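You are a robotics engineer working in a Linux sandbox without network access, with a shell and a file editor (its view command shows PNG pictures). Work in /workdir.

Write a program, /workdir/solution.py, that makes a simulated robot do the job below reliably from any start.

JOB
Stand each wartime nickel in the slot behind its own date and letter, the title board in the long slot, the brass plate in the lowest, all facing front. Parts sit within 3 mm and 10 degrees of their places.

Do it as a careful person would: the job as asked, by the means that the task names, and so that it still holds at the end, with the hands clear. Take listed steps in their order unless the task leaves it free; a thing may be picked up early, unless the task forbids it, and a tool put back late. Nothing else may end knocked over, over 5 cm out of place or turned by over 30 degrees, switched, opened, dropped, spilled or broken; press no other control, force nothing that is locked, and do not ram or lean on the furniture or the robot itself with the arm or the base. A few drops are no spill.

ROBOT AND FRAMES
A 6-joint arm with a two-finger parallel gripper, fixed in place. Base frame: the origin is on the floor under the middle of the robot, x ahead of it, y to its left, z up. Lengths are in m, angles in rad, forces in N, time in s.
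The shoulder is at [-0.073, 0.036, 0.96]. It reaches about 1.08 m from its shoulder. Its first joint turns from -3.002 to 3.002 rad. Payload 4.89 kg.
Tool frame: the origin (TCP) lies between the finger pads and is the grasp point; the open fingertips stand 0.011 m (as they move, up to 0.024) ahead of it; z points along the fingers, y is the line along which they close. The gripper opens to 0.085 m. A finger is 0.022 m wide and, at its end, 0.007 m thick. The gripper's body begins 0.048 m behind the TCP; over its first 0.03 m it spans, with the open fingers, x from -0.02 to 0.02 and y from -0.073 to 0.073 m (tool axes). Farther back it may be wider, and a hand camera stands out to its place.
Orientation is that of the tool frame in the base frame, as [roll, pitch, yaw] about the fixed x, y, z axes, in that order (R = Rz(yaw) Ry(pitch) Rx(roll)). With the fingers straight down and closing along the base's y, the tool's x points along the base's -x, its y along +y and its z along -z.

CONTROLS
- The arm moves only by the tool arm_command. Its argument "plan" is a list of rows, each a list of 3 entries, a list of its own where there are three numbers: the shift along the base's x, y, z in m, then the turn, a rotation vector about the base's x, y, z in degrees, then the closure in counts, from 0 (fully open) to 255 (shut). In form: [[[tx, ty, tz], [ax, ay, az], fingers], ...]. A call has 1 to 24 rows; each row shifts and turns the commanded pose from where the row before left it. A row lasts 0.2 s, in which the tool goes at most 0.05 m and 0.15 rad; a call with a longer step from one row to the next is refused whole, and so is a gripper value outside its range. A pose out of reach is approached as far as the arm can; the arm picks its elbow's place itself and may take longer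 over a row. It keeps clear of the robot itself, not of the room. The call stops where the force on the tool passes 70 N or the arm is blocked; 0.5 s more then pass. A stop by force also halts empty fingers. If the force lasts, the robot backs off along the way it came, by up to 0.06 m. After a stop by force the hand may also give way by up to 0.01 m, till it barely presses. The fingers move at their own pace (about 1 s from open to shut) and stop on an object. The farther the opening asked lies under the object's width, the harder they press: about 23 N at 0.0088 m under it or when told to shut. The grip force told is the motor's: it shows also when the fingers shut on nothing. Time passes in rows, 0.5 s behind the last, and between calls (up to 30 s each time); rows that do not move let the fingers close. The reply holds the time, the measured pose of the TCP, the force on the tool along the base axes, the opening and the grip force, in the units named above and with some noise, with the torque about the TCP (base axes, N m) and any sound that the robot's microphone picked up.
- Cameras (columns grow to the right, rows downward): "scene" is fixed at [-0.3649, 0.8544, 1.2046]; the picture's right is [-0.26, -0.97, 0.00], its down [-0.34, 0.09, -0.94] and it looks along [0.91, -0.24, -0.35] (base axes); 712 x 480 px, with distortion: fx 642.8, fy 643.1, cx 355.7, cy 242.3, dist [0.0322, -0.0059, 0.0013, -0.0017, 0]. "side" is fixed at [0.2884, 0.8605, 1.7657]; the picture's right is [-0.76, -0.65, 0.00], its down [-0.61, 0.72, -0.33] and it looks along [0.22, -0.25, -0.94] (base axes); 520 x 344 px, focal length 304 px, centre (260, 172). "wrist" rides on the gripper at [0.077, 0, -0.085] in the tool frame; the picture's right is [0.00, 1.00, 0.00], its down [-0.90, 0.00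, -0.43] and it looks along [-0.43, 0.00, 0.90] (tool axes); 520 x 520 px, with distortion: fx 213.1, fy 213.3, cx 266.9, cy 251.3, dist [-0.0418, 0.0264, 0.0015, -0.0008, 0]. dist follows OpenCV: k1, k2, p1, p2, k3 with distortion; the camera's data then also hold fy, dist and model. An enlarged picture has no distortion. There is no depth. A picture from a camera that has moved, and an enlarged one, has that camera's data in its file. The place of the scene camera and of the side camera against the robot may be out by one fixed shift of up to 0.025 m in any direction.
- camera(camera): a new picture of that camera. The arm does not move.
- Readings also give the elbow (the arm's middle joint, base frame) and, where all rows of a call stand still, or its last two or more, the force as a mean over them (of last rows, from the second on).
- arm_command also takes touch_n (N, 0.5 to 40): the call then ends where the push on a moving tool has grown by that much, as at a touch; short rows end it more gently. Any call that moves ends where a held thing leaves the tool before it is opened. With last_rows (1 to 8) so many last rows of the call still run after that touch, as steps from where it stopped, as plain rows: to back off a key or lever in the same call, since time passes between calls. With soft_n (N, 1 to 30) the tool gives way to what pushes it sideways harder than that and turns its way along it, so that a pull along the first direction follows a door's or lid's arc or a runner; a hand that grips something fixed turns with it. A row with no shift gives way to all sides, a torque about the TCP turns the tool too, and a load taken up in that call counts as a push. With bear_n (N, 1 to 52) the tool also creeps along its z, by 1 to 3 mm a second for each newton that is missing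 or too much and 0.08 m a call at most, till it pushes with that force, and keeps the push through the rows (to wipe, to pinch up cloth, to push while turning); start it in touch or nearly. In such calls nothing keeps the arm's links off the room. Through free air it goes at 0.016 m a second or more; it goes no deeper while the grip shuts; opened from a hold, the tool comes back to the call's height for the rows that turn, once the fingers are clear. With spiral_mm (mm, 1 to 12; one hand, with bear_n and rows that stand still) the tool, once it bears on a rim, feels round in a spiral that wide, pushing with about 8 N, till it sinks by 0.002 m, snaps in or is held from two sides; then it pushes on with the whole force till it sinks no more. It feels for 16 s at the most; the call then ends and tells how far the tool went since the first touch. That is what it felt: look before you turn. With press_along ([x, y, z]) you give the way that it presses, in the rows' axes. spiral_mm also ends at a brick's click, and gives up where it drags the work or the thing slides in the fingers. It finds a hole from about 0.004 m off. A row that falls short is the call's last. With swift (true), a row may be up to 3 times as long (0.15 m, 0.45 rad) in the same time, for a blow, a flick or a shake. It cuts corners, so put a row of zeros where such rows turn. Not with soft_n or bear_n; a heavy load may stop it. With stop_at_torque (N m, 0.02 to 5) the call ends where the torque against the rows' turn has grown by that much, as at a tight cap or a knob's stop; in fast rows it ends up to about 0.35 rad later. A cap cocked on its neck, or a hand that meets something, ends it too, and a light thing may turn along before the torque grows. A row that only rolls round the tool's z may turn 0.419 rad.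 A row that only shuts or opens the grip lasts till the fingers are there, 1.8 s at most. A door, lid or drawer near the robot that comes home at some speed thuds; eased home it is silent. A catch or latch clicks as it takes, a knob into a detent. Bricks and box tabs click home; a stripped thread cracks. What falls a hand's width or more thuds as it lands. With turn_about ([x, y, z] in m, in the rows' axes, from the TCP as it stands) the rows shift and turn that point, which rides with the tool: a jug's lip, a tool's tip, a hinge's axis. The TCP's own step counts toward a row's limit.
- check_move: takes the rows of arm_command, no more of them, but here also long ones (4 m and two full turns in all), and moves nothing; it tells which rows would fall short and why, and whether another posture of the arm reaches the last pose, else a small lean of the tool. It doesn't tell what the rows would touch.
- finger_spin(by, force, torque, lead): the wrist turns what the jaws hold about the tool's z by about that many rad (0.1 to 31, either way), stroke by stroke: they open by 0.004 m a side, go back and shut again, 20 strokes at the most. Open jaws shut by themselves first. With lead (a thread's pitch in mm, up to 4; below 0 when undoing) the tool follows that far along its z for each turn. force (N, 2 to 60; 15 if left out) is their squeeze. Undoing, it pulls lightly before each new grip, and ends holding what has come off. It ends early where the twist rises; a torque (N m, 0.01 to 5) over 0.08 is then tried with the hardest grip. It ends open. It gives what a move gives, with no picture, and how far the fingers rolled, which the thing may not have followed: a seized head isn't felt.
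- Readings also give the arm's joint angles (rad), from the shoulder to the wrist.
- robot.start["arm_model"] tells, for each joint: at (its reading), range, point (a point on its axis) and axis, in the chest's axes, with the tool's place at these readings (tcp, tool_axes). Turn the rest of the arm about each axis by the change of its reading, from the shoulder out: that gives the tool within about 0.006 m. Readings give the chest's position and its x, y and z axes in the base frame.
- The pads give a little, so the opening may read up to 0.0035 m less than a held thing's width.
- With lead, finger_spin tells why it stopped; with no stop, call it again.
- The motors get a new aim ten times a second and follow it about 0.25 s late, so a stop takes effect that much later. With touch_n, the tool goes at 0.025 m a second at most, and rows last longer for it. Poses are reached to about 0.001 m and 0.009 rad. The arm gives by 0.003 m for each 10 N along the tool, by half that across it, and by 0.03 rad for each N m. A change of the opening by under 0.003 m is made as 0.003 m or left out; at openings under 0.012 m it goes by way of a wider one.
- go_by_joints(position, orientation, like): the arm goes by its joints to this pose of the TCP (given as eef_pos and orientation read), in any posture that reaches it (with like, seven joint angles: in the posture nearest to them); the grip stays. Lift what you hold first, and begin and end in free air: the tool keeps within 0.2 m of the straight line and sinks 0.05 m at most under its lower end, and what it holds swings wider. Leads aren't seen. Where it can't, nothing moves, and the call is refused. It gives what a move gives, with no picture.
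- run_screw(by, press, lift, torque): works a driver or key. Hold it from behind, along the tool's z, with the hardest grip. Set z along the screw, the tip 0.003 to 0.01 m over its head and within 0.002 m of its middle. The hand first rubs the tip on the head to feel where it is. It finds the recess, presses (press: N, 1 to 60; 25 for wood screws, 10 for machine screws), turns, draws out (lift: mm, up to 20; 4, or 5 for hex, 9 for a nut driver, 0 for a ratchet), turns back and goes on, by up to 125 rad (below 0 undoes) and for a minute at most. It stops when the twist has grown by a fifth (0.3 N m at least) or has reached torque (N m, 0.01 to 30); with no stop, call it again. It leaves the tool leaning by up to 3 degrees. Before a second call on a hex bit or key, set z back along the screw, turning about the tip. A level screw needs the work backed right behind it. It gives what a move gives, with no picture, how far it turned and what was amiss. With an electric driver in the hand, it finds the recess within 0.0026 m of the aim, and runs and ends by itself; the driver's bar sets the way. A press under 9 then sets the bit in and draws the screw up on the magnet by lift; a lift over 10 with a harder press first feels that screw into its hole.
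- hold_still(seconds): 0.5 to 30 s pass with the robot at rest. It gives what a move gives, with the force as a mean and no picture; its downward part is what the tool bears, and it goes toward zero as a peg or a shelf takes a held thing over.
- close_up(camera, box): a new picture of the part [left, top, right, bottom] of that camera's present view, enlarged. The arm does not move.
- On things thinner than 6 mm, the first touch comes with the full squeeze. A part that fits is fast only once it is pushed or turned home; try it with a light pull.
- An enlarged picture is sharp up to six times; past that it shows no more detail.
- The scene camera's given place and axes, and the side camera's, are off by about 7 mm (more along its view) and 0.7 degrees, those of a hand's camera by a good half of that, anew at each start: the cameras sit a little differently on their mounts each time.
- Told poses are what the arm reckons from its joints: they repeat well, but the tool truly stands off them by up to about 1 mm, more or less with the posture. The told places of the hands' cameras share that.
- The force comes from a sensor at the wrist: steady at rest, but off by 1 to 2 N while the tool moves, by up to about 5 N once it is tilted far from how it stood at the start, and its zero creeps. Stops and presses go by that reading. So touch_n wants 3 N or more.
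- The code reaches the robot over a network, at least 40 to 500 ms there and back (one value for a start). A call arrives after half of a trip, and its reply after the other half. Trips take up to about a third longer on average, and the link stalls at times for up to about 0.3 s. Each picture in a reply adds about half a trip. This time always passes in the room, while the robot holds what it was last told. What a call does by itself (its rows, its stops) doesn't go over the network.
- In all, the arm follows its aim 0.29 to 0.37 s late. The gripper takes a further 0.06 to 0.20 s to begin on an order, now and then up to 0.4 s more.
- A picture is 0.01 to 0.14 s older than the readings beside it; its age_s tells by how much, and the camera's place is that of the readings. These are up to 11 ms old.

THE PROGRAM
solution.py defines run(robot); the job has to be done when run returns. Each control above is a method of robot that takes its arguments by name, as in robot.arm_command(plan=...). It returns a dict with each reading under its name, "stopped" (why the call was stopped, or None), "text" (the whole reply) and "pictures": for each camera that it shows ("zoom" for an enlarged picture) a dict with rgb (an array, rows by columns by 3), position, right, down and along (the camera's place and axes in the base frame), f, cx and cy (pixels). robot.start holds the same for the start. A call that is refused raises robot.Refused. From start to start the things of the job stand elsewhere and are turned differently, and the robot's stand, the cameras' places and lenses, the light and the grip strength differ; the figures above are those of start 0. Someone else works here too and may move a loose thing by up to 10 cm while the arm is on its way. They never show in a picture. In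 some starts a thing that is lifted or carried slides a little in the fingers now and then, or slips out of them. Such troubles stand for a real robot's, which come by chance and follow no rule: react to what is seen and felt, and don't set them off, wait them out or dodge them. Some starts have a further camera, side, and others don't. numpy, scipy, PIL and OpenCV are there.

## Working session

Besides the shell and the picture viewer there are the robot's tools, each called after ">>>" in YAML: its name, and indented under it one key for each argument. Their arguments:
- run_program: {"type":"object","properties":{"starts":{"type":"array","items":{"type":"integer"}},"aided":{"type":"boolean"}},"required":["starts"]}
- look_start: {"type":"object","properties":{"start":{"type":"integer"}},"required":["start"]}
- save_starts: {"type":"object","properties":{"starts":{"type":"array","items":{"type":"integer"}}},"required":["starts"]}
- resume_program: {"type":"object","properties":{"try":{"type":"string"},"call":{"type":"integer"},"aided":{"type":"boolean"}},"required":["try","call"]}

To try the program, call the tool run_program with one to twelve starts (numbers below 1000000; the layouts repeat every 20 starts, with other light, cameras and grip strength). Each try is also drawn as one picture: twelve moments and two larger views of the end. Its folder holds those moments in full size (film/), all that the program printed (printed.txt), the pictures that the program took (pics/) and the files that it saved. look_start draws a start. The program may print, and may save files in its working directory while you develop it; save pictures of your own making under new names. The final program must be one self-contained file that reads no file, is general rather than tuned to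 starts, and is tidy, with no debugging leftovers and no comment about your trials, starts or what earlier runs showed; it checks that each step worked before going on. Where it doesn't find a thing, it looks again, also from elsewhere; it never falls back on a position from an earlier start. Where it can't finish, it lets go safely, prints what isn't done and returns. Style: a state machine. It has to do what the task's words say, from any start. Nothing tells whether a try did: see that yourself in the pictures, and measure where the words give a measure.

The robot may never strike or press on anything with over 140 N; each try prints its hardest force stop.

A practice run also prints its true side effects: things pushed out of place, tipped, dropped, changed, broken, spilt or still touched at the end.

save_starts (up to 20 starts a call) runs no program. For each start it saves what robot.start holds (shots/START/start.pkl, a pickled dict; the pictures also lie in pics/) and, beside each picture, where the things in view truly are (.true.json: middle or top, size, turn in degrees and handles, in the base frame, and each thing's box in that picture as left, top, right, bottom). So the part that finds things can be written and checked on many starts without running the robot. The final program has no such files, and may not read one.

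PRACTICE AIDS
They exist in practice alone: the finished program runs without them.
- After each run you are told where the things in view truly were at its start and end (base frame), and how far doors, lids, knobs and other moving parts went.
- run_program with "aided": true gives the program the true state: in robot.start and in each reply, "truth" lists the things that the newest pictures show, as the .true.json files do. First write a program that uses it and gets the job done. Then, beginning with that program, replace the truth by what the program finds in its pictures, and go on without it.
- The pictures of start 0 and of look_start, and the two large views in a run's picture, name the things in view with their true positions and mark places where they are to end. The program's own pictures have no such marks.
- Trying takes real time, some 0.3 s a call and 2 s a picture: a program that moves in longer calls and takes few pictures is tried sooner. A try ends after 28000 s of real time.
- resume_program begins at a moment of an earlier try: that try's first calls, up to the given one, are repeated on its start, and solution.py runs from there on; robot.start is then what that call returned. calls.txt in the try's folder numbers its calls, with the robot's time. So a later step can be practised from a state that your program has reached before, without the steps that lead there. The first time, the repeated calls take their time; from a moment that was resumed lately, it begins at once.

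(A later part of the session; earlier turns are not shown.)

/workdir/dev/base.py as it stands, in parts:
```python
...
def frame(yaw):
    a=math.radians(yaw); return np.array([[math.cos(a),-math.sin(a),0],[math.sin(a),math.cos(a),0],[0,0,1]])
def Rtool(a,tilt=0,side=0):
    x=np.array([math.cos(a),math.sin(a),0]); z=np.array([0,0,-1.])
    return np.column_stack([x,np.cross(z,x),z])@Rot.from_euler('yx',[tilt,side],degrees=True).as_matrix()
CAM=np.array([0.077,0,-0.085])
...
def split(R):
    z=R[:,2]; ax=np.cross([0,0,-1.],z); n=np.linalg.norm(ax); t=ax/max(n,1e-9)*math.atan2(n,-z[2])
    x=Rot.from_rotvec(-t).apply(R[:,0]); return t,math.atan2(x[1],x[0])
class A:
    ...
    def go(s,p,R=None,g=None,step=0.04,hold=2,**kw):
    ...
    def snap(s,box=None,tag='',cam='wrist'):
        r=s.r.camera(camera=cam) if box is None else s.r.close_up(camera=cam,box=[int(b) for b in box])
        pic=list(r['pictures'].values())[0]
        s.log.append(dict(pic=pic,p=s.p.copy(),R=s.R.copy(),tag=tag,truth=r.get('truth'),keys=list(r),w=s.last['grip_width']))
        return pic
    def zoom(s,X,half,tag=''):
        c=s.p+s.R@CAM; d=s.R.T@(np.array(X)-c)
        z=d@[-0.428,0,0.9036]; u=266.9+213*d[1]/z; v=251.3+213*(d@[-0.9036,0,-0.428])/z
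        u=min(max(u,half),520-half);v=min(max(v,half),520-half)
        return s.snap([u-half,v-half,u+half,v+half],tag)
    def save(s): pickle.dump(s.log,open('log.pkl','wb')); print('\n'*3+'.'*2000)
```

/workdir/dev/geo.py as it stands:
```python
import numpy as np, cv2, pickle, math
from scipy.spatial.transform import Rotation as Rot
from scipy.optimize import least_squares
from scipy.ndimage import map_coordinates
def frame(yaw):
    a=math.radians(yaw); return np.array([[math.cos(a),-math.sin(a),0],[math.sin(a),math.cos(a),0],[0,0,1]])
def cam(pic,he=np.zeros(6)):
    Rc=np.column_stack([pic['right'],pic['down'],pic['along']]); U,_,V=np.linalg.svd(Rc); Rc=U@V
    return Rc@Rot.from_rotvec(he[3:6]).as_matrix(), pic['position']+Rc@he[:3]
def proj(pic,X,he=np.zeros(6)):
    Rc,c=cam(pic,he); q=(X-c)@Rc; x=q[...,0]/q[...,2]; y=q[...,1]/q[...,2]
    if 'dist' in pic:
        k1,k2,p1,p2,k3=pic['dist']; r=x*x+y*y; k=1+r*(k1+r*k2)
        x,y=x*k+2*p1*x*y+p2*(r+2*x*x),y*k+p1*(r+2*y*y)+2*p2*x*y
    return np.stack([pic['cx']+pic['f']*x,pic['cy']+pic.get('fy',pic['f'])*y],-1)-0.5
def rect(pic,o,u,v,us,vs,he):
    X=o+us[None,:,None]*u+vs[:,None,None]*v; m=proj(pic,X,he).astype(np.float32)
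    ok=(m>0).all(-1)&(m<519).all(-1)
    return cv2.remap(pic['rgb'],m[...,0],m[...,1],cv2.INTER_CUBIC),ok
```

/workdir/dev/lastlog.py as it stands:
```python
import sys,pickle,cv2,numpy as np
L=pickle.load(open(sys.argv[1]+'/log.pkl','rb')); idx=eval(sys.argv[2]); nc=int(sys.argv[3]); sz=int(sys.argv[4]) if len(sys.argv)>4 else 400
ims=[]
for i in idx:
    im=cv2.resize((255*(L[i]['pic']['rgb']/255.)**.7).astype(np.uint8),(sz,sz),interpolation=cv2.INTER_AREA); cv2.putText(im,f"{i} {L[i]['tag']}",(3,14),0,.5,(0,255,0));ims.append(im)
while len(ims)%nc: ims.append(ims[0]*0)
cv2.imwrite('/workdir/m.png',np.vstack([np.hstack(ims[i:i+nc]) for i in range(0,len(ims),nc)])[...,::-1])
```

```bash
cd /workdir; sed -i "s/; print('\\\\n'\*3+'.'\*2000)//" dev/base.py; grep -E '^t=|depth|^stop' runs/006_start15/printed.txt | sed 's/  */ /g' | cut -c1-100 | sed -n '1,50p'; grep depth runs/006_start15/printed.txt | tail -4;  python3 dev/lastlog.py runs/006_start15 "[0,1,2,3,4,7,8,12,13,17,21,22]" 4 400
```

```text
t=4.3 e [ 0.5 0.2 -1.1] [-0.28 0.26 -0.06] F [-0.8, -0.4, 0.0] w 0.0853 0.0 
t=5.3 e [ 0.4 -0.5 -1. ] [-0.15 0.14 -0.11] F [-0.7, -0.5, 0.5] w 0.0853 0.0 
t=6.4 e [ 0.4 -0.5 -1. ] [-0.15 0.14 -0.11] F [-0.9, -0.8, 0.4] w 0.0853 0.1 
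t=7.4 e [ 0.4 -0.5 -1. ] [-0.15 0.14 -0.11] F [-0.8, -0.8, 0.6] w 0.0853 0.2 
t=8.5 e [ 0.4 -0.5 -1. ] [-0.15 0.14 -0.11] F [-0.4, -0.5, 0.0] w 0.0853 0.1 
t=9.3 e [ 0.4 -0.5 -1. ] [-0.15 0.14 -0.11] F [-0.9, -0.9, 0.1] w 0.0853 0.1 
t=10.2 e [ 0.4 -0.5 -1. ] [-0.15 0.14 -0.11] F [-0.7, -0.8, 0.0] w 0.0853 0.1 
t=11.0 e [ 0.4 -0.5 -1. ] [-0.15 0.14 -0.11] F [-0.5, -1.0, 0.3] w 0.0853 0.0 
t=11.9 e [ 0. -0.5 -1. ] [-0.15 0.14 -0.11] F [-0.3, -0.7, 0.5] w 0.0853 0.0 
t=12.7 e [ 0.8 -0.2 -1.1] [-0.23 0.22 -0.11] F [-0.9, -0.1, 0.3] w 0.0853 0.1 
t=13.7 e [ 0.6 -1.1 -1. ] [-0.15 0.14 -0.11] F [-0.5, 0.0, 0.6] w 0.0853 0.0 
t=14.6 e [ 0.3 -1.2 -1. ] [-0.15 0.14 -0.11] F [-0.5, -0.3, 0.5] w 0.0853 0.0 
t=15.4 e [ 0.6 -0.5 -1.2] [-0.23 0.22 -0.11] F [-0.2, 0.0, 1.0] w 0.0853 0.0 
t=16.2 e [ 1. -0.5 -1.2] [-0.15 0.14 -0.11] F [-0.2, 0.2, 0.9] w 0.0853 0.2 
t=17.1 e [ 0.8 -1.1 -1. ] [-0.15 0.14 -0.11] F [0.0, 0.0, 0.2] w 0.0853 0.1 
t=17.9 e [ 1.1 -1.2 -1. ] [-0.15 0.14 -0.11] F [-0.5, -0.1, -0.1] w 0.0853 0.1 
t=18.8 e [ 0.4 -0.5 -1. ] [-0.15 0.14 -0.11] F [0.2, -0.1, 0.2] w 0.0853 0.1 
t=19.6 e [ 0.8 -0.5 -1. ] [-0.15 0.14 -0.11] F [0.1, -0.1, -0.1] w 0.0853 0.1 
t=21.4 e [ 0.9 -0.6 -1.1] [-0.07 0.06 -0.09] F [-0.5, 0.3, 0.1] w 0.0183 0.0 
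t=22.9 e [ 0.1 -0.6 -1. ] [-0.07 0.06 -0.09] F [0.0, -0.4, 0.2] w 0.0183 0.1 
t=24.7 e [ 0.3 -0.5 -0.6] [-0.07 0.06 -0.09] F [0.1, -0.6, 0.9] w 0.0183 0.0 
t=26.6 e [ 0.4 -0.4 -0.6] [-0.07 0.06 -0.09] F [1.1, 0.3, 0.9] w 0.0064 37.8 
t=28.7 e [-0.1 -0.6 -0.9] [-0.07 0.06 -0.09] F [-0.3, -0.1, 0.1] w 0.0064 38.1 
t=30.3 e [ 0.4 -0.6 -1.3] [-0.07 0.06 -0.09] F [0.1, -0.3, 0.2] w 0.0064 37.4 
t=32.5 e [ 0.2 -0.6 -0.9] [ 0.14 0.1 -0.08] F [0.6, -0.2, 0.0] w 0.0064 38.3 
t=33.9 e [ 0.3 -0.6 -1.1] [ 0.15 0.1 -0.2 ] F [-0.1, -0.7, 0.2] w 0.0064 37.9 
t=35.6 e [ 0.5 -0.7 -1.3] [ 0.15 0.1 -0.2 ] F [0.3, -0.5, 0.7] w 0.0064 38.0 
t=37.6 e [ 0.5 -0.5 20.4] [ 0.15 0.1 -0.2 ] F [-0.3, 0.7, 0.6] w 0.0064 37.9 stopped in row 7: the f
stopped in row 7: the force on the tool changed by as much as was asked; the commanded pose now lies
depth 0.009599999999999942
[-0.6, 0.0, 0.6] [0.0, -0.08, 0.0] depth 0.009599999999999942
t=40.1 e [0. 0. 0.] [0. 0. 0.] F [-0.6, 0.2, 0.5] w 0.018 0.0 
t=42.1 e [0. 0.2 0.2] [0. 0. 0.] F [0.1, -0.2, 0.5] w 0.018 0.1 
t=43.6 e [ 0.1 -0.6 -0.5] [0. 0. 0.] F [-0.1, 0.3, 0.1] w 0.018 0.1 
t=46.9 e [-0.3 -0.1 -0.6] [-0.23 0.17 0.42] F [-0.4, -0.4, 0.4] w 0.0592 0.1 
t=48.4 e [-0.5 -0.2 -0.4] [-0.23 0.17 0.42] F [0.1, -0.4, 0.1] w 0.0592 0.0 
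t=50.2 e [-0.6 -0.5 -0.5] [-0.23 0.17 0.42] F [0.2, -0.3, 0.6] w 0.0592 0.1 
t=52.1 e [-0.6 -0.5 -0.3] [-0.23 0.17 0.42] F [-0.4, -0.1, 1.3] w 0.0499 32.7 
t=54.2 e [-0.7 -0.4 -0.7] [-0.23 0.17 0.42] F [-0.6, 0.6, -0.6] w 0.0499 32.7 
t=55.8 e [-0.4 -0.6 -0.1] [-0.23 0.17 0.42] F [0.0, -0.1, -0.7] w 0.0499 32.5 
t=58.6 e [-0.2 -0.1 -0.4] [0.27 0.26 0.14] F [-0.1, 0.1, -0.2] w 0.0499 33.1 
t=60.1 e [-0.1 -0.2 -0.7] [0.27 0.26 0.14] F [0.1, -0.2, 0.3] w 0.0499 33.1 
t=61.7 e [-0.3 -0.1 -0.1] [0.27 0.26 0.14] F [-0.5, 0.3, 0.3] w 0.0499 33.5 
t=63.7 e [-0.1 -0.1 20.8] [0.27 0.26 0.14] F [-0.6, 0.2, 0.3] w 0.0499 33.0 stopped in row 7: the fo
stopped in row 7: the force on the tool changed by as much as was asked; the commanded pose now lies
depth 0.009199999999999986
[-0.3, -0.2, 0.2] [0.02, -0.05, 0.0] depth 0.009199999999999986
t=66.4 e [0. 0.1 0. ] [-0.54 -0.12 0. ] F [-0.7, -0.3, 0.5] w 0.06 0.1 
t=68.5 e [-0.2 0.3 0.2] [-0.54 -0.12 0. ] F [-0.1, 0.0, -0.4] w 0.06 0.1 
t=69.9 e [-0.5 -0.1 -0.3] [-0.54 -0.12 0. ] F [0.4, 0.4, -0.4] w 0.06 0.0 
depth 0.0026000000000000467
[-1.1, 1.6, 1.0] [0.18, 0.03, 0.0] depth 0.0023000000000000798
depth 0.002100000000000102
[-0.1, -0.6, 0.7] [0.03, 0.04, -0.01] depth 0.002100000000000102
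```

View /workdir/m.png

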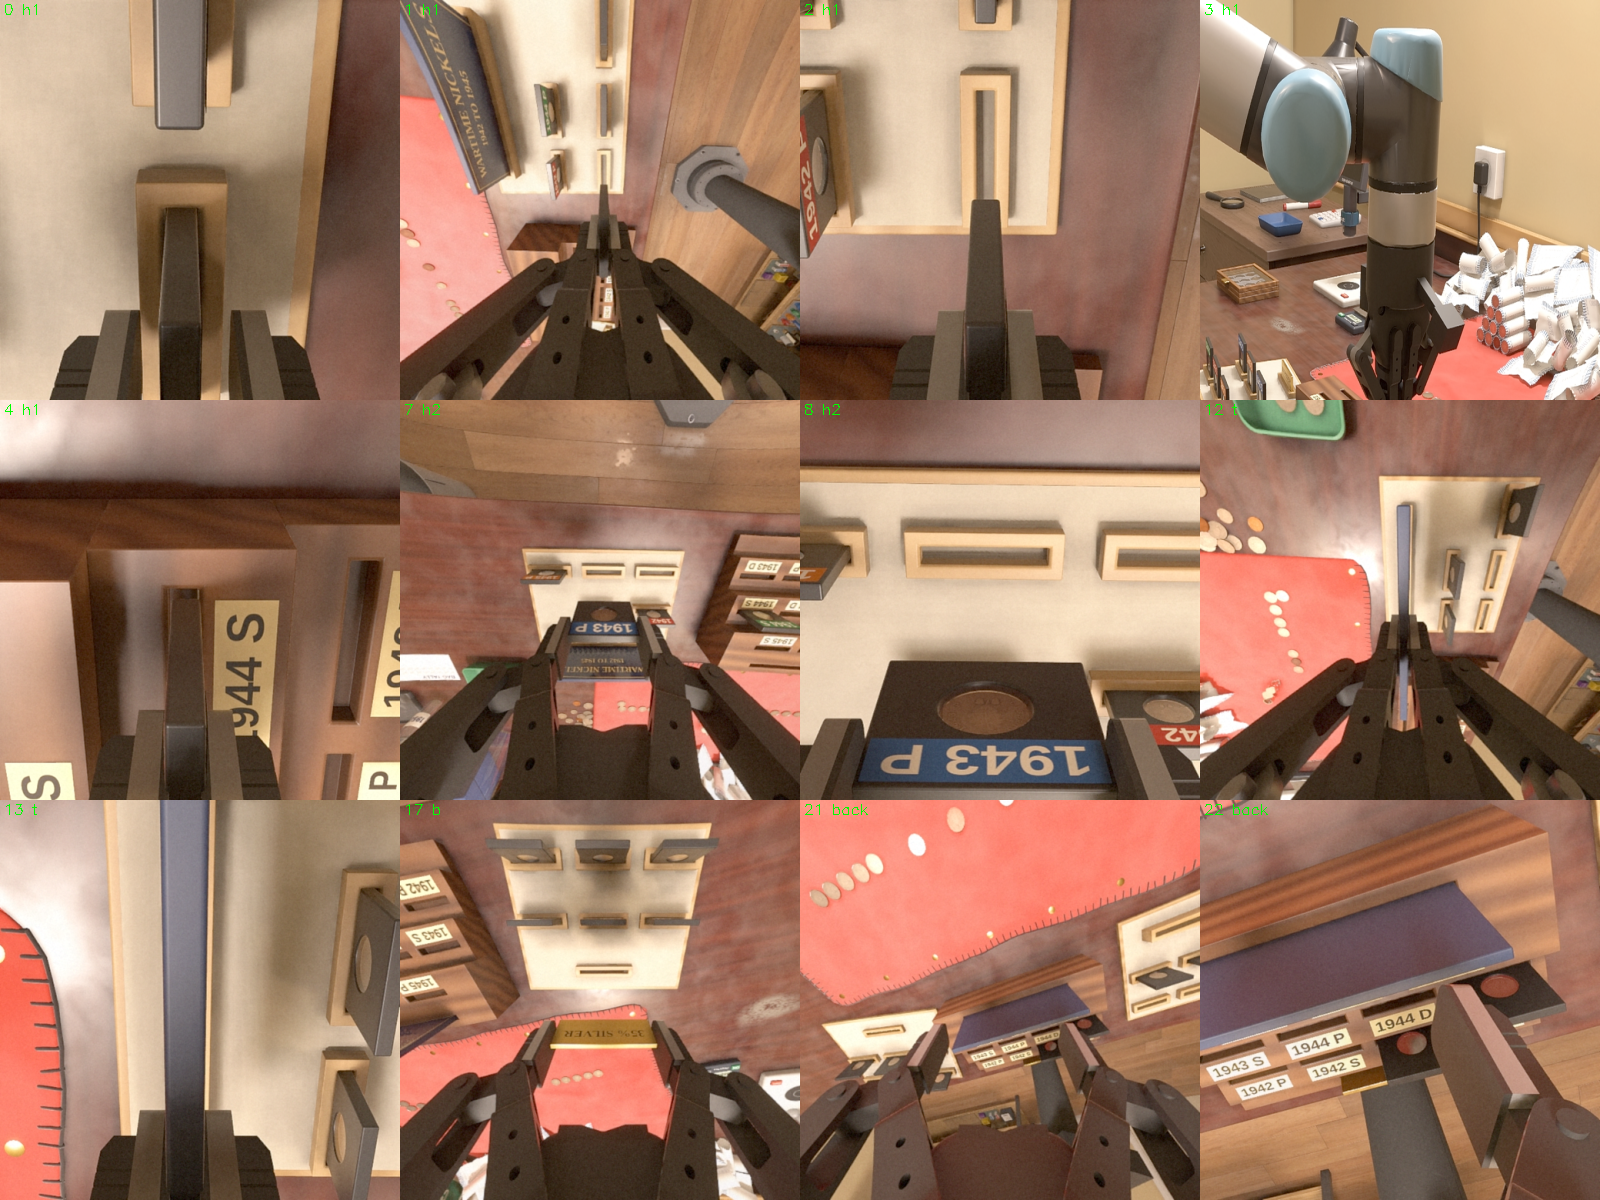

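```bash
cd /workdir
cat dev/base.py - > solution.py <<'E'
import io,contextlib
def cnt(w): return int(round(255*(1-w/0.0853)))
def run(robot):
  with contextlib.redirect_stdout(io.StringIO()):
    a=A(robot); T=robot.start['truth']
    c=np.array([0.55,0.483,0.76])+[.00065,0,0]@frame(-46).T; F=frame(-45.64); ys=math.radians(-45.64)
    def view(X,az,off,h,tilt,half,tag):
        R=Rtool(az,tilt); eye=np.array(X)+off*np.array([math.cos(az),math.sin(az),0])+[0,0,h]
        a.go(eye-R@CAM,R,hold=3); a.zoom(X,half,tag)
    try:
        sc=np.array(robot.start['pictures']['scene']['position']); P=np.array([.62,.12,.98]); az=math.atan2(sc[1]-P[1],sc[0]-P[0])
        s=robot.start['pictures']['scene']; d=P+[0,0,.07]-sc; u=s['cx']+s['f']*(d@s['right'])/(d@s['along']); v=s['cy']+s['f']*(d@s['down'])/(d@s['along'])
        for da,w in((0,.014),(0,.056),(-math.pi/2,.014)):
            a.go(P,Rtool(az+da),g=cnt(w),hold=6); a.snap([max(0,u-150),max(0,v-120),u+150,v+120],'hand','scene')
        a.go(P,g=0)
        for r,n in enumerate((4,4,3)):
            for k in range(n):
                view(c+F@[(k-(n-1)/2)*.063,-.06075+.048*r,.0315+.02*r],ys-math.pi/2,0.03,.17,0,44,'label')
        for t in T:
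            if t['name'] in('wartime nickel holder','brass plate'):
                for off,h,tilt in((.14,.14,-25),(.05,.2,0)):
                    view(t['centre'],math.radians(t['yaw']-90),off,h,tilt,48,t['name']); a.log[-1]['t']=t
            if t['name']=='title board':
                for off,h,tilt,half in((.2,.15,-35,95),(.1,.22,-10,100),(0,.25,0,100)):
                    view(t['centre'],math.radians(t['yaw']-90),off,h,tilt,half,t['name']); a.log[-1]['t']=t
    finally: a.save()
E
```

```text
(no output)
```

>>> run_program:
  starts: [15]
  aided: true

```text
start 15: the program crashed; ended at 107 s after 77 calls; force stops 0; side effects: none; picture: runs/007_start15/film.png
truly, at the start (base frame, m): stepped coin stand middle [0.55, 0.483, 0.795], turned -46.0 degrees; wartime nickel holder middle [0.734, 0.335, 0.793], turned -43.0 degrees; wartime nickel holder middle [0.302, 0.668, 0.793], turned -58.0 degrees; wartime nickel holder middle [0.747, 0.233, 0.793], turned -43.0 degrees; wartime nickel holder middle [0.314, 0.771, 0.793], turned -58.0 degrees; wartime nickel holder middle [0.4, 0.636, 0.793], turned -58.0 degrees; wartime nickel holder middle [0.792, 0.281, 0.793], turned -43.0 degrees; wartime nickel holder middle [0.259, 0.736, 0.793], turned -58.0 degrees; wartime nickel holder middle [0.689, 0.287, 0.793], turned -43.0 degrees; wartime nickel holder middle [0.805, 0.178, 0.793], turned -43.0 degrees; wartime nickel holder middle [0.344, 0.601, 0.793], turned -58.0 degrees; wartime nickel holder middle [0.357, 0.704, 0.793], turned -58.0 degrees; title board middle [0.84, 0.332, 0.81], turned -43.0 degrees; brass plate middle [0.416, 0.741, 0.782], turned -58.0 degrees
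truly, at the end (base frame, m): stepped coin stand middle [0.615, 0.484, 0.795], turned -47.0 degrees; wartime nickel holder middle [0.734, 0.335, 0.793], turned -43.0 degrees; wartime nickel holder middle [0.302, 0.668, 0.793], turned -58.0 degrees; wartime nickel holder middle [0.747, 0.233, 0.793], turned -43.0 degrees; wartime nickel holder middle [0.314, 0.771, 0.793], turned -58.0 degrees; wartime nickel holder middle [0.4, 0.636, 0.793], turned -58.0 degrees; wartime nickel holder middle [0.792, 0.281, 0.793], turned -43.0 degrees; wartime nickel holder middle [0.259, 0.736, 0.793], turned -58.0 degrees; wartime nickel holder middle [0.689, 0.287, 0.793], turned -43.0 degrees; wartime nickel holder middle [0.805, 0.178, 0.793], turned -43.0 degrees; wartime nickel holder middle [0.344, 0.601, 0.793], turned -58.0 degrees; wartime nickel holder middle [0.357, 0.704, 0.793], turned -58.0 degrees; title board middle [0.84, 0.332, 0.81], turned -43.0 degrees; brass plate middle [0.416, 0.741, 0.782], turned -58.0 degrees; second nickel board middle [0.794, 0.282, 0.774], turned -43.0 degrees; nickel middle [1.039, 0.276, 0.765], turned -45.0 degrees
Traceback (most recent call last):
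  File "solution.py", line 78, in run
    view(t['centre'],math.radians(t['yaw']-90),off,h,tilt,half,t['name']); a.log[-1]['t']=t
    ~~~~^^^^^^^^^^^^^^^^^^^^^^^^^^^^^^^^^^^^^^^^^^^^^^^^^^^^^^^^^^^^^^^^^
  File "solution.py", line 62, in view
    a.go(eye-R@CAM,R,hold=3); a.zoom(X,half,tag)
    ~~~~^^^^^^^^^^^^^^^^^^^^
  File "solution.py", line 29, in go
    assert m1>0 and abs(r1)<3.03,(m1,r1)
           ^^^^^^^^^^^^^^^^^^^^^
AssertionError: (-0.03164655259262139, -0.5302601366979881)
```

```bash
cd /workdir; python3 - <<'E'
import pickle,cv2,numpy as np,sys
sys.path.insert(0,'dev')
from geo import *
L=pickle.load(open('runs/007_start15/log.pkl','rb'))
print([(i,[t['centre'][0] for t in l['truth'] if 'stand' in t['name']]) for i,l in enumerate(L[:16])],len(L))
ims=[]
for l,ax in zip(L[:3],(1,1,0)):
    us=np.arange(-.12,.12,.0005);vs=np.arange(-.2,.04,.0005)
    p=l['pic'];X=l['p']+us[None,:,None]*l['R'][:,ax]+vs[:,None,None]*l['R'][:,2];m=proj(p,X).astype(np.float32)
    im=(255*(cv2.remap(p['rgb'],m[...,0],m[...,1],1)/255.)**.55).astype(np.uint8)
    for k in range(-120,121,20): cv2.line(im,(240+2*k,0),(240+2*k,480),(0,255,0) if k==0 else (0,110,0));cv2.putText(im,str(k),(242+2*k,475),0,.33,(0,255,255))
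    for k in range(-200,41,20): cv2.line(im,(0,400+2*k),(480,400+2*k),(0,255,0) if k==0 else (0,110,0));cv2.putText(im,str(k),(0,398+2*k),0,.33,(0,255,255))
    ims.append(im)
cv2.imwrite('m.png',np.hstack(ims)[...,::-1])
E
```

```text
[(0, [0.55]), (1, [0.55]), (2, [0.55]), (3, [0.615]), (4, [0.615]), (5, [0.615]), (6, [0.615]), (7, [0.615]), (8, [0.615]), (9, [0.615]), (10, [0.615]), (11, [0.615]), (12, [0.615]), (13, [0.615]), (14, [0.615]), (15, [0.615])] 38
```

View /workdir/m.png

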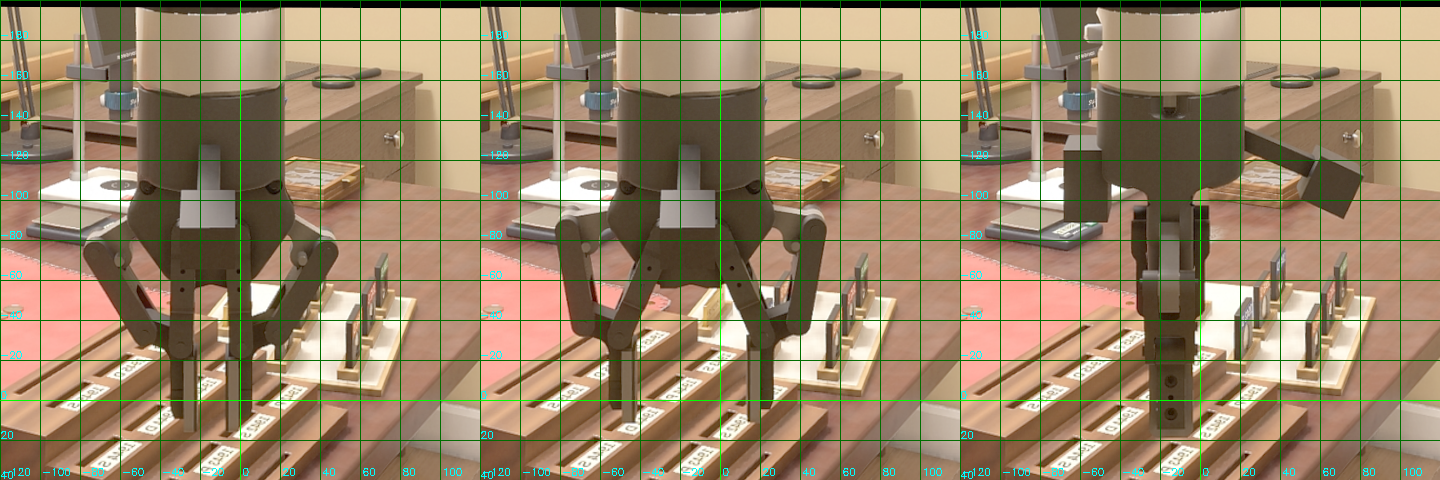

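```bash
cd /workdir
cd dev; cat > glyph1.py <<'E'
from geo import *
L=[l for l in pickle.load(open('../runs/004_start15/log.pkl','rb')) if l['tag']=='stand' and 'dist' not in l['pic']]
x=np.load('x15.npy');he=x[11:];F=frame(-46+x[9]);c=np.array([0.55,0.483,0.76])+[x[10],0,0]@frame(-46).T
us=np.arange(-.026,.026,.0001)+.00005;vs=np.arange(.01,-.01,-.0001)-.00005
names='2P 2S 3P 3D 3S 4P 4D 4S 5P 5D 5S'.split();out={};i=0
for r,n in enumerate((4,4,3)):
    for k in range(n):
        S=[]
        for l in L[:24]:
            im,ok=rect(l['pic'],c+F@[(k-(n-1)/2)*x[0],x[1+r],x[4+r]],F[:,0],F[:,1],us,vs,he)
            if not ok.all(): continue
            g=im[...,1].astype(np.float32); q=g[35:165,40:480]; hi=np.percentile(q,80); lo=np.percentile(q,8)
            if hi>252 or hi-lo<80: continue
            S.append((hi-g)/(hi-lo))
        m=np.mean(S,0); out[names[i]]=m
        b=(m[35:165,40:480]>.5); col=np.r_[0,b.any(0),0].astype(int); e=np.nonzero(np.diff(col))[0]; row=np.nonzero(b.any(1))[0]
        print(names[i],len(S),e-220,row[0]-65,row[-1]-64); i+=1
pickle.dump(out,open('labels.pkl','wb'))
E
python3 glyph1.py
```

```text
2P 1 [-196 -137 -128  -68  -60    8   14   75  124  196] -47 42
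2S 3 [-196 -137 -128  -67  -60    8   14   75  121  196] -45 44
3P 3 [-196 -137 -128  -67  -60    8   13   75  124  196] -46 43
3D 3 [-197 -138 -130  -69  -63    4    8   71  118  195] -45 43
3S 1 [-194 -135 -127  -65  -58   10   15   77  123  198] -46 45
4P 3 [-195 -136 -128  -67  -59    9   11   80  125  196] -47 43
4D 5 [-195 -138 -129  -69  -62    5    8   75  119  196] -45 44
4S 7 [-196 -137 -128  -67  -60    8   10   79  120  195] -46 44
5P 2 [-195 -136 -128  -66  -59    9   15   77  126  197] -46 44
numpy/_core/fromnumeric.py:3860: RuntimeWarning: Mean of empty slice.
  return _methods._mean(a, axis=axis, dtype=dtype,
numpy/_core/_methods.py:144: RuntimeWarning: invalid value encountered in scalar divide
  ret = ret.dtype.type(ret / rcount)
Traceback (most recent call last):
  File "/workdir/dev/glyph1.py", line 16, in <module>
    b=(m[35:165,40:480]>.5); col=np.r_[0,b.any(0),0].astype(int); e=np.nonzero(np.diff(col))[0]; row=np.nonzero(b.any(1))[0]
       ~^^^^^^^^^^^^^^^
IndexError: invalid index to scalar variable.
```

```bash
cd /workdir/dev; sed -i 's/if hi>252 or hi-lo<80: continue/if hi-lo<60: continue/; s/L\[:24\]/L[:28]/' glyph1.py; python3 glyph1.py | tail -3; cat > glyph2.py <<'E'
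from geo import *
L=[l for l in pickle.load(open('../runs/007_start15/log.pkl','rb')) if 't' in l]
he=np.load('x15.npy')[11:]
groups={}
for l in L: groups.setdefault(tuple(l['t']['centre']),[]).append(l)
faces=[];res_=[]
for c,ls in groups.items():
    t=ls[0]['t'];w,d,h=np.array(t['size'])/2
    E=[([-w,d,h],[w,d,h]),([-w,-d,h],[-w,-d,h-.8*h]),([w,-d,h],[w,-d,h-.8*h]),([-w,-d,h],[-w,d,h]),([w,-d,h],[w,d,h]),([-w,-d,h],[w,-d,h])]
    def W(x,P): return np.array(P)@frame(t['yaw']+x[3]).T+np.array(c)+x[:3]
    x=np.array([0,0,.001,0])
    for it,rng in enumerate((9,4,3)):
        O=[]
        for l in ls:
            g=l['pic']['rgb'].astype(float)
            for k,e in enumerate(E):
                a,b=proj(l['pic'],W(x,e),he);tt=(b-a)/np.linalg.norm(b-a);n=np.array([-tt[1],tt[0]])
                for f in(.3,.7):
                    ss=np.arange(-rng,rng+.01,.25);pts=a+(f+np.linspace(-.15,.15,15))[:,None,None]*(b-a)+ss[None,:,None]*n
                    pf=np.stack([map_coordinates(g[...,ch],[pts[...,1],pts[...,0]],order=1).mean(0) for ch in range(3)],-1);gr=np.linalg.norm(np.gradient(pf,axis=0),axis=1)
                    if gr.max()<1.5: continue
                    gr=np.clip(gr-gr.max()*.6,0,None);O.append((l['pic'],e,f,a+f*(b-a)+n*(gr@ss/gr.sum()),n,.3 if k==5 else 1))
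        s=least_squares(lambda x:[wt*(proj(p,W(x,np.array(e[0])*(1-f)+f*np.array(e[1])),he)-q)@n for p,e,f,q,n,wt in O],x,loss='soft_l1',f_scale=.4,x_scale=[1e-3,1e-3,1e-3,1]);x=s.x
    print(t['name'][:6],np.round(x*[1e3,1e3,1e3,1],2),round(np.std(s.fun),2))
    F=frame(t['yaw']+x[3]);us=np.arange(-w,w,.0001)+.00005;vs=np.arange(h,-h,-.0001)-.00005
    im,ok=rect(ls[0]['pic'],W(x,[0,-d,0]),F[:,0],F[:,2],us,vs,he);faces.append((t['name'],im))
pickle.dump(faces,open('faces.pkl','wb'))
for n,im in faces:
    if 'nickel' in n:
        g=im[22:138,25:475].min(2).astype(float);b=g>(np.percentile(g,90)+np.percentile(g,30))/2
        col=np.nonzero(b.sum(0)>5)[0]+25-250;row=250-22-np.nonzero(b.sum(1)>15)[0];print(col[0],col[-1]+1,row[0],row[-1]-1,end=' | ')
H=[cv2.resize(im,None,fx=.4,fy=.4,interpolation=cv2.INTER_AREA) for n,im in faces]
r1=np.hstack(H[:7]);r2=np.hstack([np.pad(a,((0,340-a.shape[0]),(0,0),(0,0))) for a in H[9:]])
Wd=max(r1.shape[1],r2.shape[1]);cv2.imwrite('../m.png',np.vstack([np.pad(a,((0,0),(0,Wd-a.shape[1]),(0,0))) for a in(r1,r2)])[...,::-1])
E
python3 glyph2.py
```

```text
5P 7 [-195 -137 -128  -67  -59    8   15   76  125  196] -46 43
5D 2 [-196 -139 -129  -70  -63    3   11   71  118  194] -45 43
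5S 7 [-196 -137 -128  -68  -60    8   14   76  120  196] -46 44
wartim [ 0.82  0.32  0.49 -0.69] 0.93
wartim [ 0.1   0.1   0.93 -0.7 ] 1.08
wartim [ 0.61 -0.99  1.04  0.61] 1.03
wartim [ 0.95 -0.19  0.81  1.03] 0.71
wartim [ 0.72 -0.23  0.88 -0.63] 1.07
wartim [ 1.04 -0.59  0.75 -0.55] 0.84
wartim [ 0.25 -0.44  0.59  0.09] 0.48
wartim [ 0.55  0.17  0.92 -0.41] 0.59
wartim [ 1.18 -0.66  0.71 -0.12] 0.55
wartim [ 1.25 -0.63  0.65  0.14] 0.58
wartim [ 1.11 -0.65  0.82  0.21] 0.93
title  [ 1.08 -0.61 -0.16 -0.46] 1.23
-202 202 212 118 | -201 201 214 117 | -200 203 213 116 | -200 203 213 119 | -202 201 214 117 | -201 203 211 118 | -201 202 210 119 | -201 202 212 119 | -201 203 213 119 | -201 201 210 119 | -201 202 212 118 | 
```

View /workdir/m.png

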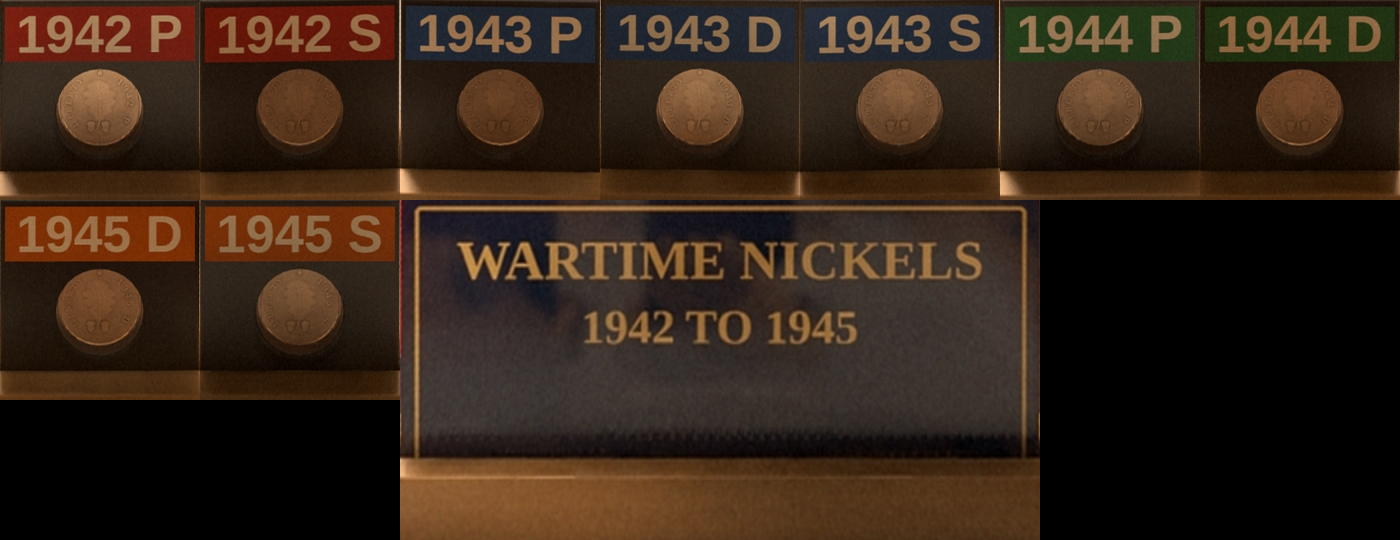

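```bash
cd /workdir/dev; cat > glyph3.py <<'E'
from geo import *
import base64
he=np.load('x15.npy')[11:]
L=pickle.load(open('../runs/006_start15/log.pkl','rb'))
l=L[18];g=l['pic']['rgb'].astype(float)
def quadfit(g,corner_fn,x,E,rngs,sign=None):
    for rng in rngs:
        O=[]
        for e in E:
            a,b=corner_fn(x,np.array(e));tt=(b-a)/np.linalg.norm(b-a);n=np.array([-tt[1],tt[0]])
            for f in(.25,.5,.75):
                ss=np.arange(-rng,rng+.01,.25);pts=a+(f+np.linspace(-.1,.1,15))[:,None,None]*(b-a)+ss[None,:,None]*n
                pf=np.stack([map_coordinates(g[...,ch],[pts[...,1],pts[...,0]],order=1).mean(0) for ch in range(3)],-1);gr=np.linalg.norm(np.gradient(pf,axis=0),axis=1)
                gr=np.clip(gr-gr.max()*.6,0,None);O.append((np.array(e[0])*(1-f)+f*np.array(e[1]),a+f*(b-a)+n*(gr@ss/gr.sum()),n))
        s=least_squares(lambda x:[(corner_fn(x,P)-q)@n for P,q,n in O],x,loss='soft_l1',x_scale='jac');x=s.x
    return x,np.std(s.fun)
R0=l['R']@np.array([[0,-1,0],[-1,0,0],[0,0,-1.]]);p0=l['p']+l['R']@[0,0,.016]
def W(x,P): return P@(R0@Rot.from_rotvec(x[3:]).as_matrix()).T+p0+R0@x[:3]
w,d,h=.035,.002,.014
E=[([-w,-d,h],[w,-d,h]),([-w,-d,-h],[w,-d,-h]),([-w,-d,-h],[-w,-d,h]),([w,-d,-h],[w,-d,h]),([-w,d,h],[w,d,h])]
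x,sd=quadfit(g,lambda x,P:proj(l['pic'],W(x,P),he),np.zeros(6),E,(12,6,3));print(np.round(x*1000,1),sd)
R=R0@Rot.from_rotvec(x[3:]).as_matrix()
us=np.arange(-.04,.04,.0001)+.00005;vs=np.arange(.018,-.018,-.0001)-.00005
br,ok=rect(l['pic'],W(x,np.array([0,-d,0])),R[:,0],R[:,2],us,vs,he)
gb=br[...,0].astype(np.float32);bg=cv2.GaussianBlur(cv2.dilate(cv2.GaussianBlur(gb,(0,0),1.5),np.ones((25,25))),(0,0),6);ink=1-gb/bg;ink/=np.percentile(ink[90:190,100:700],97)
b=ink[70:220,80:720]>.5;col=np.nonzero(b.any(0))[0]+80;row=np.nonzero(b.any(1))[0]+70;print('brass',col[0]-400,col[-1]+1-400,180-row[0],180-row[-1]-1)
cx=(col[0]+col[-1]+1)//2;cy=(row[0]+row[-1]+1)//2;brass=ink[cy-50:cy+50,cx-300:cx+300];print('brass centre z',180-cy)
ti=[im for n,im in pickle.load(open('faces.pkl','rb')) if 'title' in n][0]
gt=(ti[...,0].astype(np.float32)-ti[...,2])
def ridge(prof,o): p=np.clip(prof-prof.max()*.5,0,None);return o+p@np.arange(len(p))/p.sum()+.5
tl=[ridge(gt[:60,u-50:u+50].mean(1),0) for u in(200,800,1400)];lf=[ridge(gt[v-40:v+40,:90].mean(0),0) for v in(120,560)];rt=[ridge(gt[v-40:v+40,1510:].mean(0),1510) for v in(120,560)];print(tl,lf,rt)
top=lambda u:np.polyval(np.polyfit([200,800,1400],tl,1),u)
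hw=(np.mean(rt)-np.mean(lf))/2;t0=np.mean(tl)
src=np.float32([[lf[0],120+top(40)-t0],[rt[0],120+top(1560)-t0],[rt[1],560+top(1560)-t0],[lf[1],560+top(40)-t0]]);dst=np.float32([[800-hw,120],[800+hw,120],[800+hw,560],[800-hw,560]])
gt=cv2.warpPerspective(gt,cv2.getPerspectiveTransform(src-.5,dst-.5),(1600,850))
bg=cv2.GaussianBlur(cv2.erode(cv2.GaussianBlur(gt,(0,0),2),np.ones((45,45))),(0,0),12);ink=gt-bg;ink/=np.percentile(ink[90:380,120:1480],96)
b=ink[70:420,100:1500]>.5;col=np.nonzero(b.any(0))[0]+100;row=np.nonzero(b.any(1))[0]+70;print('title',col[0]-800,col[-1]+1-800,425-row[0],425-row[-1]-1)
title=ink[80:390,120:1480];print('title centre z',425-235)
lab=pickle.load(open('labels.pkl','rb'))
def unD(m): return cv2.warpAffine(m,np.float32([[1.0156,0,-.0156*64],[0,1.0156,-.0156*99]]),m.shape[::-1])
lab={k:(unD(m) if k[1]=='D' else m) for k,m in lab.items()}
mean=lambda ks:np.mean([lab[k] for k in ks],0)[49:149]
good=[k for k in lab if k!='3S']
cells=[mean([k for k in good if k[1]!='D'])[:,260-200:260+10]]+[mean([k for k in good if k[0]==dg])[:,270:350] for dg in'2345']+[mean([k for k in good if k[1]==le])[:,370:470] for le in'PDS']
sheet=np.zeros((410,1440),np.float32);r=np.hstack(cells+[brass]);sheet[:100,:r.shape[1]]=r;sheet[100:,:1360]=title;print(r.shape)
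small=cv2.resize(sheet,None,fx=.5,fy=.5,interpolation=cv2.INTER_AREA)>.5
png=cv2.imencode('.png',small.astype(np.uint8)*255,[cv2.IMWRITE_PNG_BILEVEL,1,cv2.IMWRITE_PNG_COMPRESSION,9])[1].tobytes();print(len(png))
open('sheet.txt','w').write(base64.b64encode(png).decode())
out=np.zeros((780,1440,3),np.uint8);out[:410]=cv2.resize(small.astype(np.uint8)*255,None,fx=2,fy=2,interpolation=0)[...,None];out[420:,:800]=br
cv2.imwrite('../m.png',cv2.resize(out[...,::-1],None,fx=.7,fy=.7,interpolation=3))
E
python3 glyph3.py
```

```text
/workdir/dev/glyph3.py:14: RuntimeWarning: invalid value encountered in scalar divide
  gr=np.clip(gr-gr.max()*.6,0,None);O.append((np.array(e[0])*(1-f)+f*np.array(e[1]),a+f*(b-a)+n*(gr@ss/gr.sum()),n))
Traceback (most recent call last):
  File "/workdir/dev/glyph3.py", line 21, in <module>
    x,sd=quadfit(g,lambda x,P:proj(l['pic'],W(x,P),he),np.zeros(6),E,(12,6,3));print(np.round(x*1000,1),sd)
         ~~~~~~~^^^^^^^^^^^^^^^^^^^^^^^^^^^^^^^^^^^^^^^^^^^^^^^^^^^^^^^^^^^^^^
  File "/workdir/dev/glyph3.py", line 15, in quadfit
    s=least_squares(lambda x:[(corner_fn(x,P)-q)@n for P,q,n in O],x,loss='soft_l1',x_scale='jac');x=s.x
ValueError: Residuals are not finite in the initial point.
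```

View /workdir/m.png

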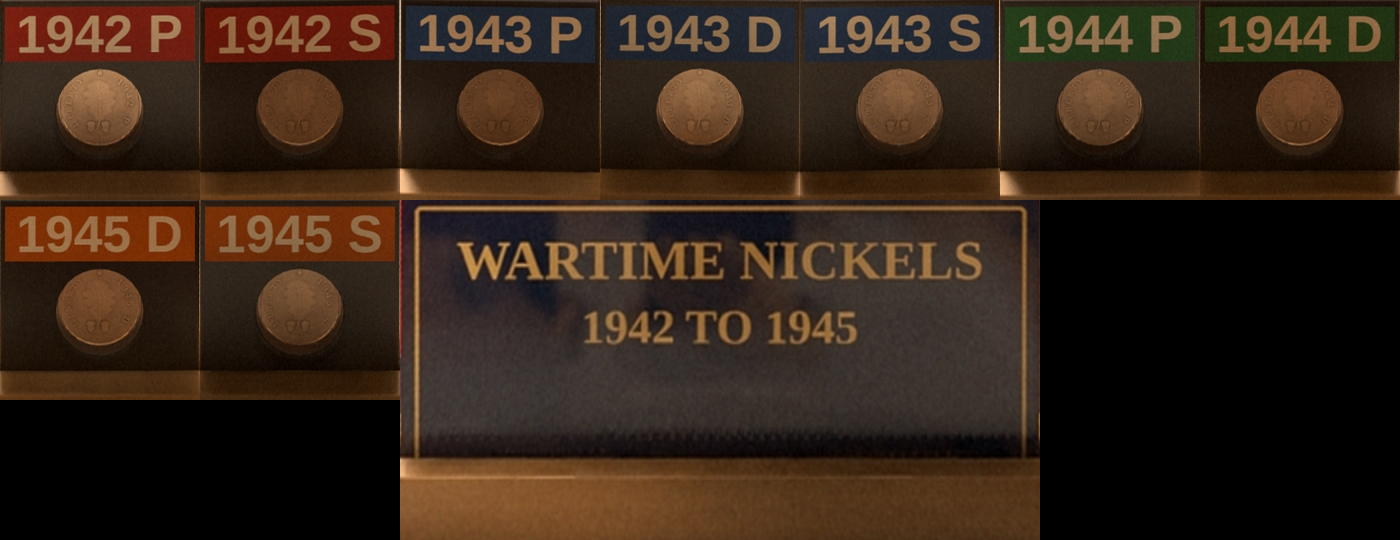

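```bash
cd /workdir/dev; sed -i "s/^l=L\[18\];/l=L[17];/; s/E,(12,6,3))/E,(4,2.5,2))/; s/br,ok=rect(l\['pic'\]/br,ok=rect(L[18]['pic']/" glyph3.py; python3 glyph3.py
```

```text
[ 0.8  1.1  1.   1.3 27.9 28.4] 0.5552215591873049
brass -320 320 110 3
brass centre z 57
[np.float64(21.085128167487714), np.float64(20.88516897811774), np.float64(20.77299785088258)] [np.float64(31.103821476852822), np.float64(35.66975789582822)] [np.float64(1560.9679045228418), np.float64(1570.6156753739156)]
title -653 657 323 66
title centre z 190
(100, 1430)
3524/workdir/dev/glyph3.py:25: RuntimeWarning: invalid value encountered in divide
  gb=br[...,0].astype(np.float32);bg=cv2.GaussianBlur(cv2.dilate(cv2.GaussianBlur(gb,(0,0),1.5),np.ones((25,25))),(0,0),6);ink=1-gb/bg;ink/=np.percentile(ink[90:190,100:700],97)
```

View /workdir/m.png

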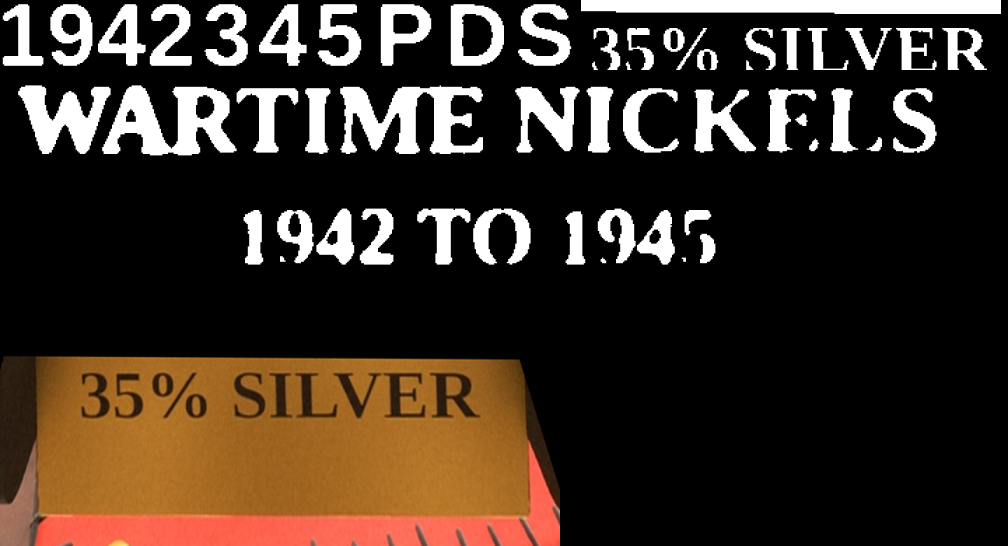

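```bash
cd /workdir/dev; python3 - <<'E'
s=open('glyph3.py').read()
s=s.replace("gb=br[...,0].astype(np.float32);","br=cv2.warpAffine(br,cv2.getRotationMatrix2D((400,180),0.2,1),(800,360));br[:101]=br[101];gb=br[...,0].astype(np.float32)+1;")
s=s.replace("b=ink[70:220,80:720]>.5;col=np.nonzero(b.any(0))[0]+80","ink[:104]=0;b=ink[70:220,95:705]>.5;col=np.nonzero(b.any(0))[0]+95")
s=s.replace("brass=ink[cy-50:cy+50,cx-300:cx+300]","brass=ink[cy-50:cy+50,cx-300:cx+300]*1.1")
s=s.replace("gt=(ti[...,0].astype(np.float32)-ti[...,2])","gt=ti[...,0].astype(np.float32)")
s=s.replace("ink/=np.percentile(ink[90:380,120:1480],96)","ink/=np.maximum(cv2.GaussianBlur(cv2.dilate(cv2.GaussianBlur(ink,(0,0),2),np.ones((90,90))),(0,0),15),50)")
s=s.replace("def ridge(prof,o): p=","def ridge(prof,o): prof=prof-np.median(prof);p=")
s=s.replace("gt[:60,u-50","gt[8:60,u-50").replace(".mean(1),0) for u",".mean(1),8) for u").replace("gt[v-40:v+40,:90].mean(0),0)","gt[v-40:v+40,15:90].mean(0),15)").replace("1510:]","1510:1585]")
s=s.replace("out=np.zeros((780","out=np.zeros((780").replace("fx=.7,fy=.7","fx=.55,fy=.55")
open('glyph3.py','w').write(s)
E
python3 glyph3.py
```

```text
[ 0.8  1.1  1.   1.3 27.9 28.4] 0.5552215591873049
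brass -284 285 68 2
brass centre z 35
[np.float64(21.022898653365914), np.float64(20.847523110273354), np.float64(20.777065872910846)] [np.float64(42.41322044400554), np.float64(41.944501189189566)] [np.float64(1560.9908905108584), np.float64(1560.0954706293069)]
title -658 652 320 65
title centre z 190
(100, 1430)
3490
```

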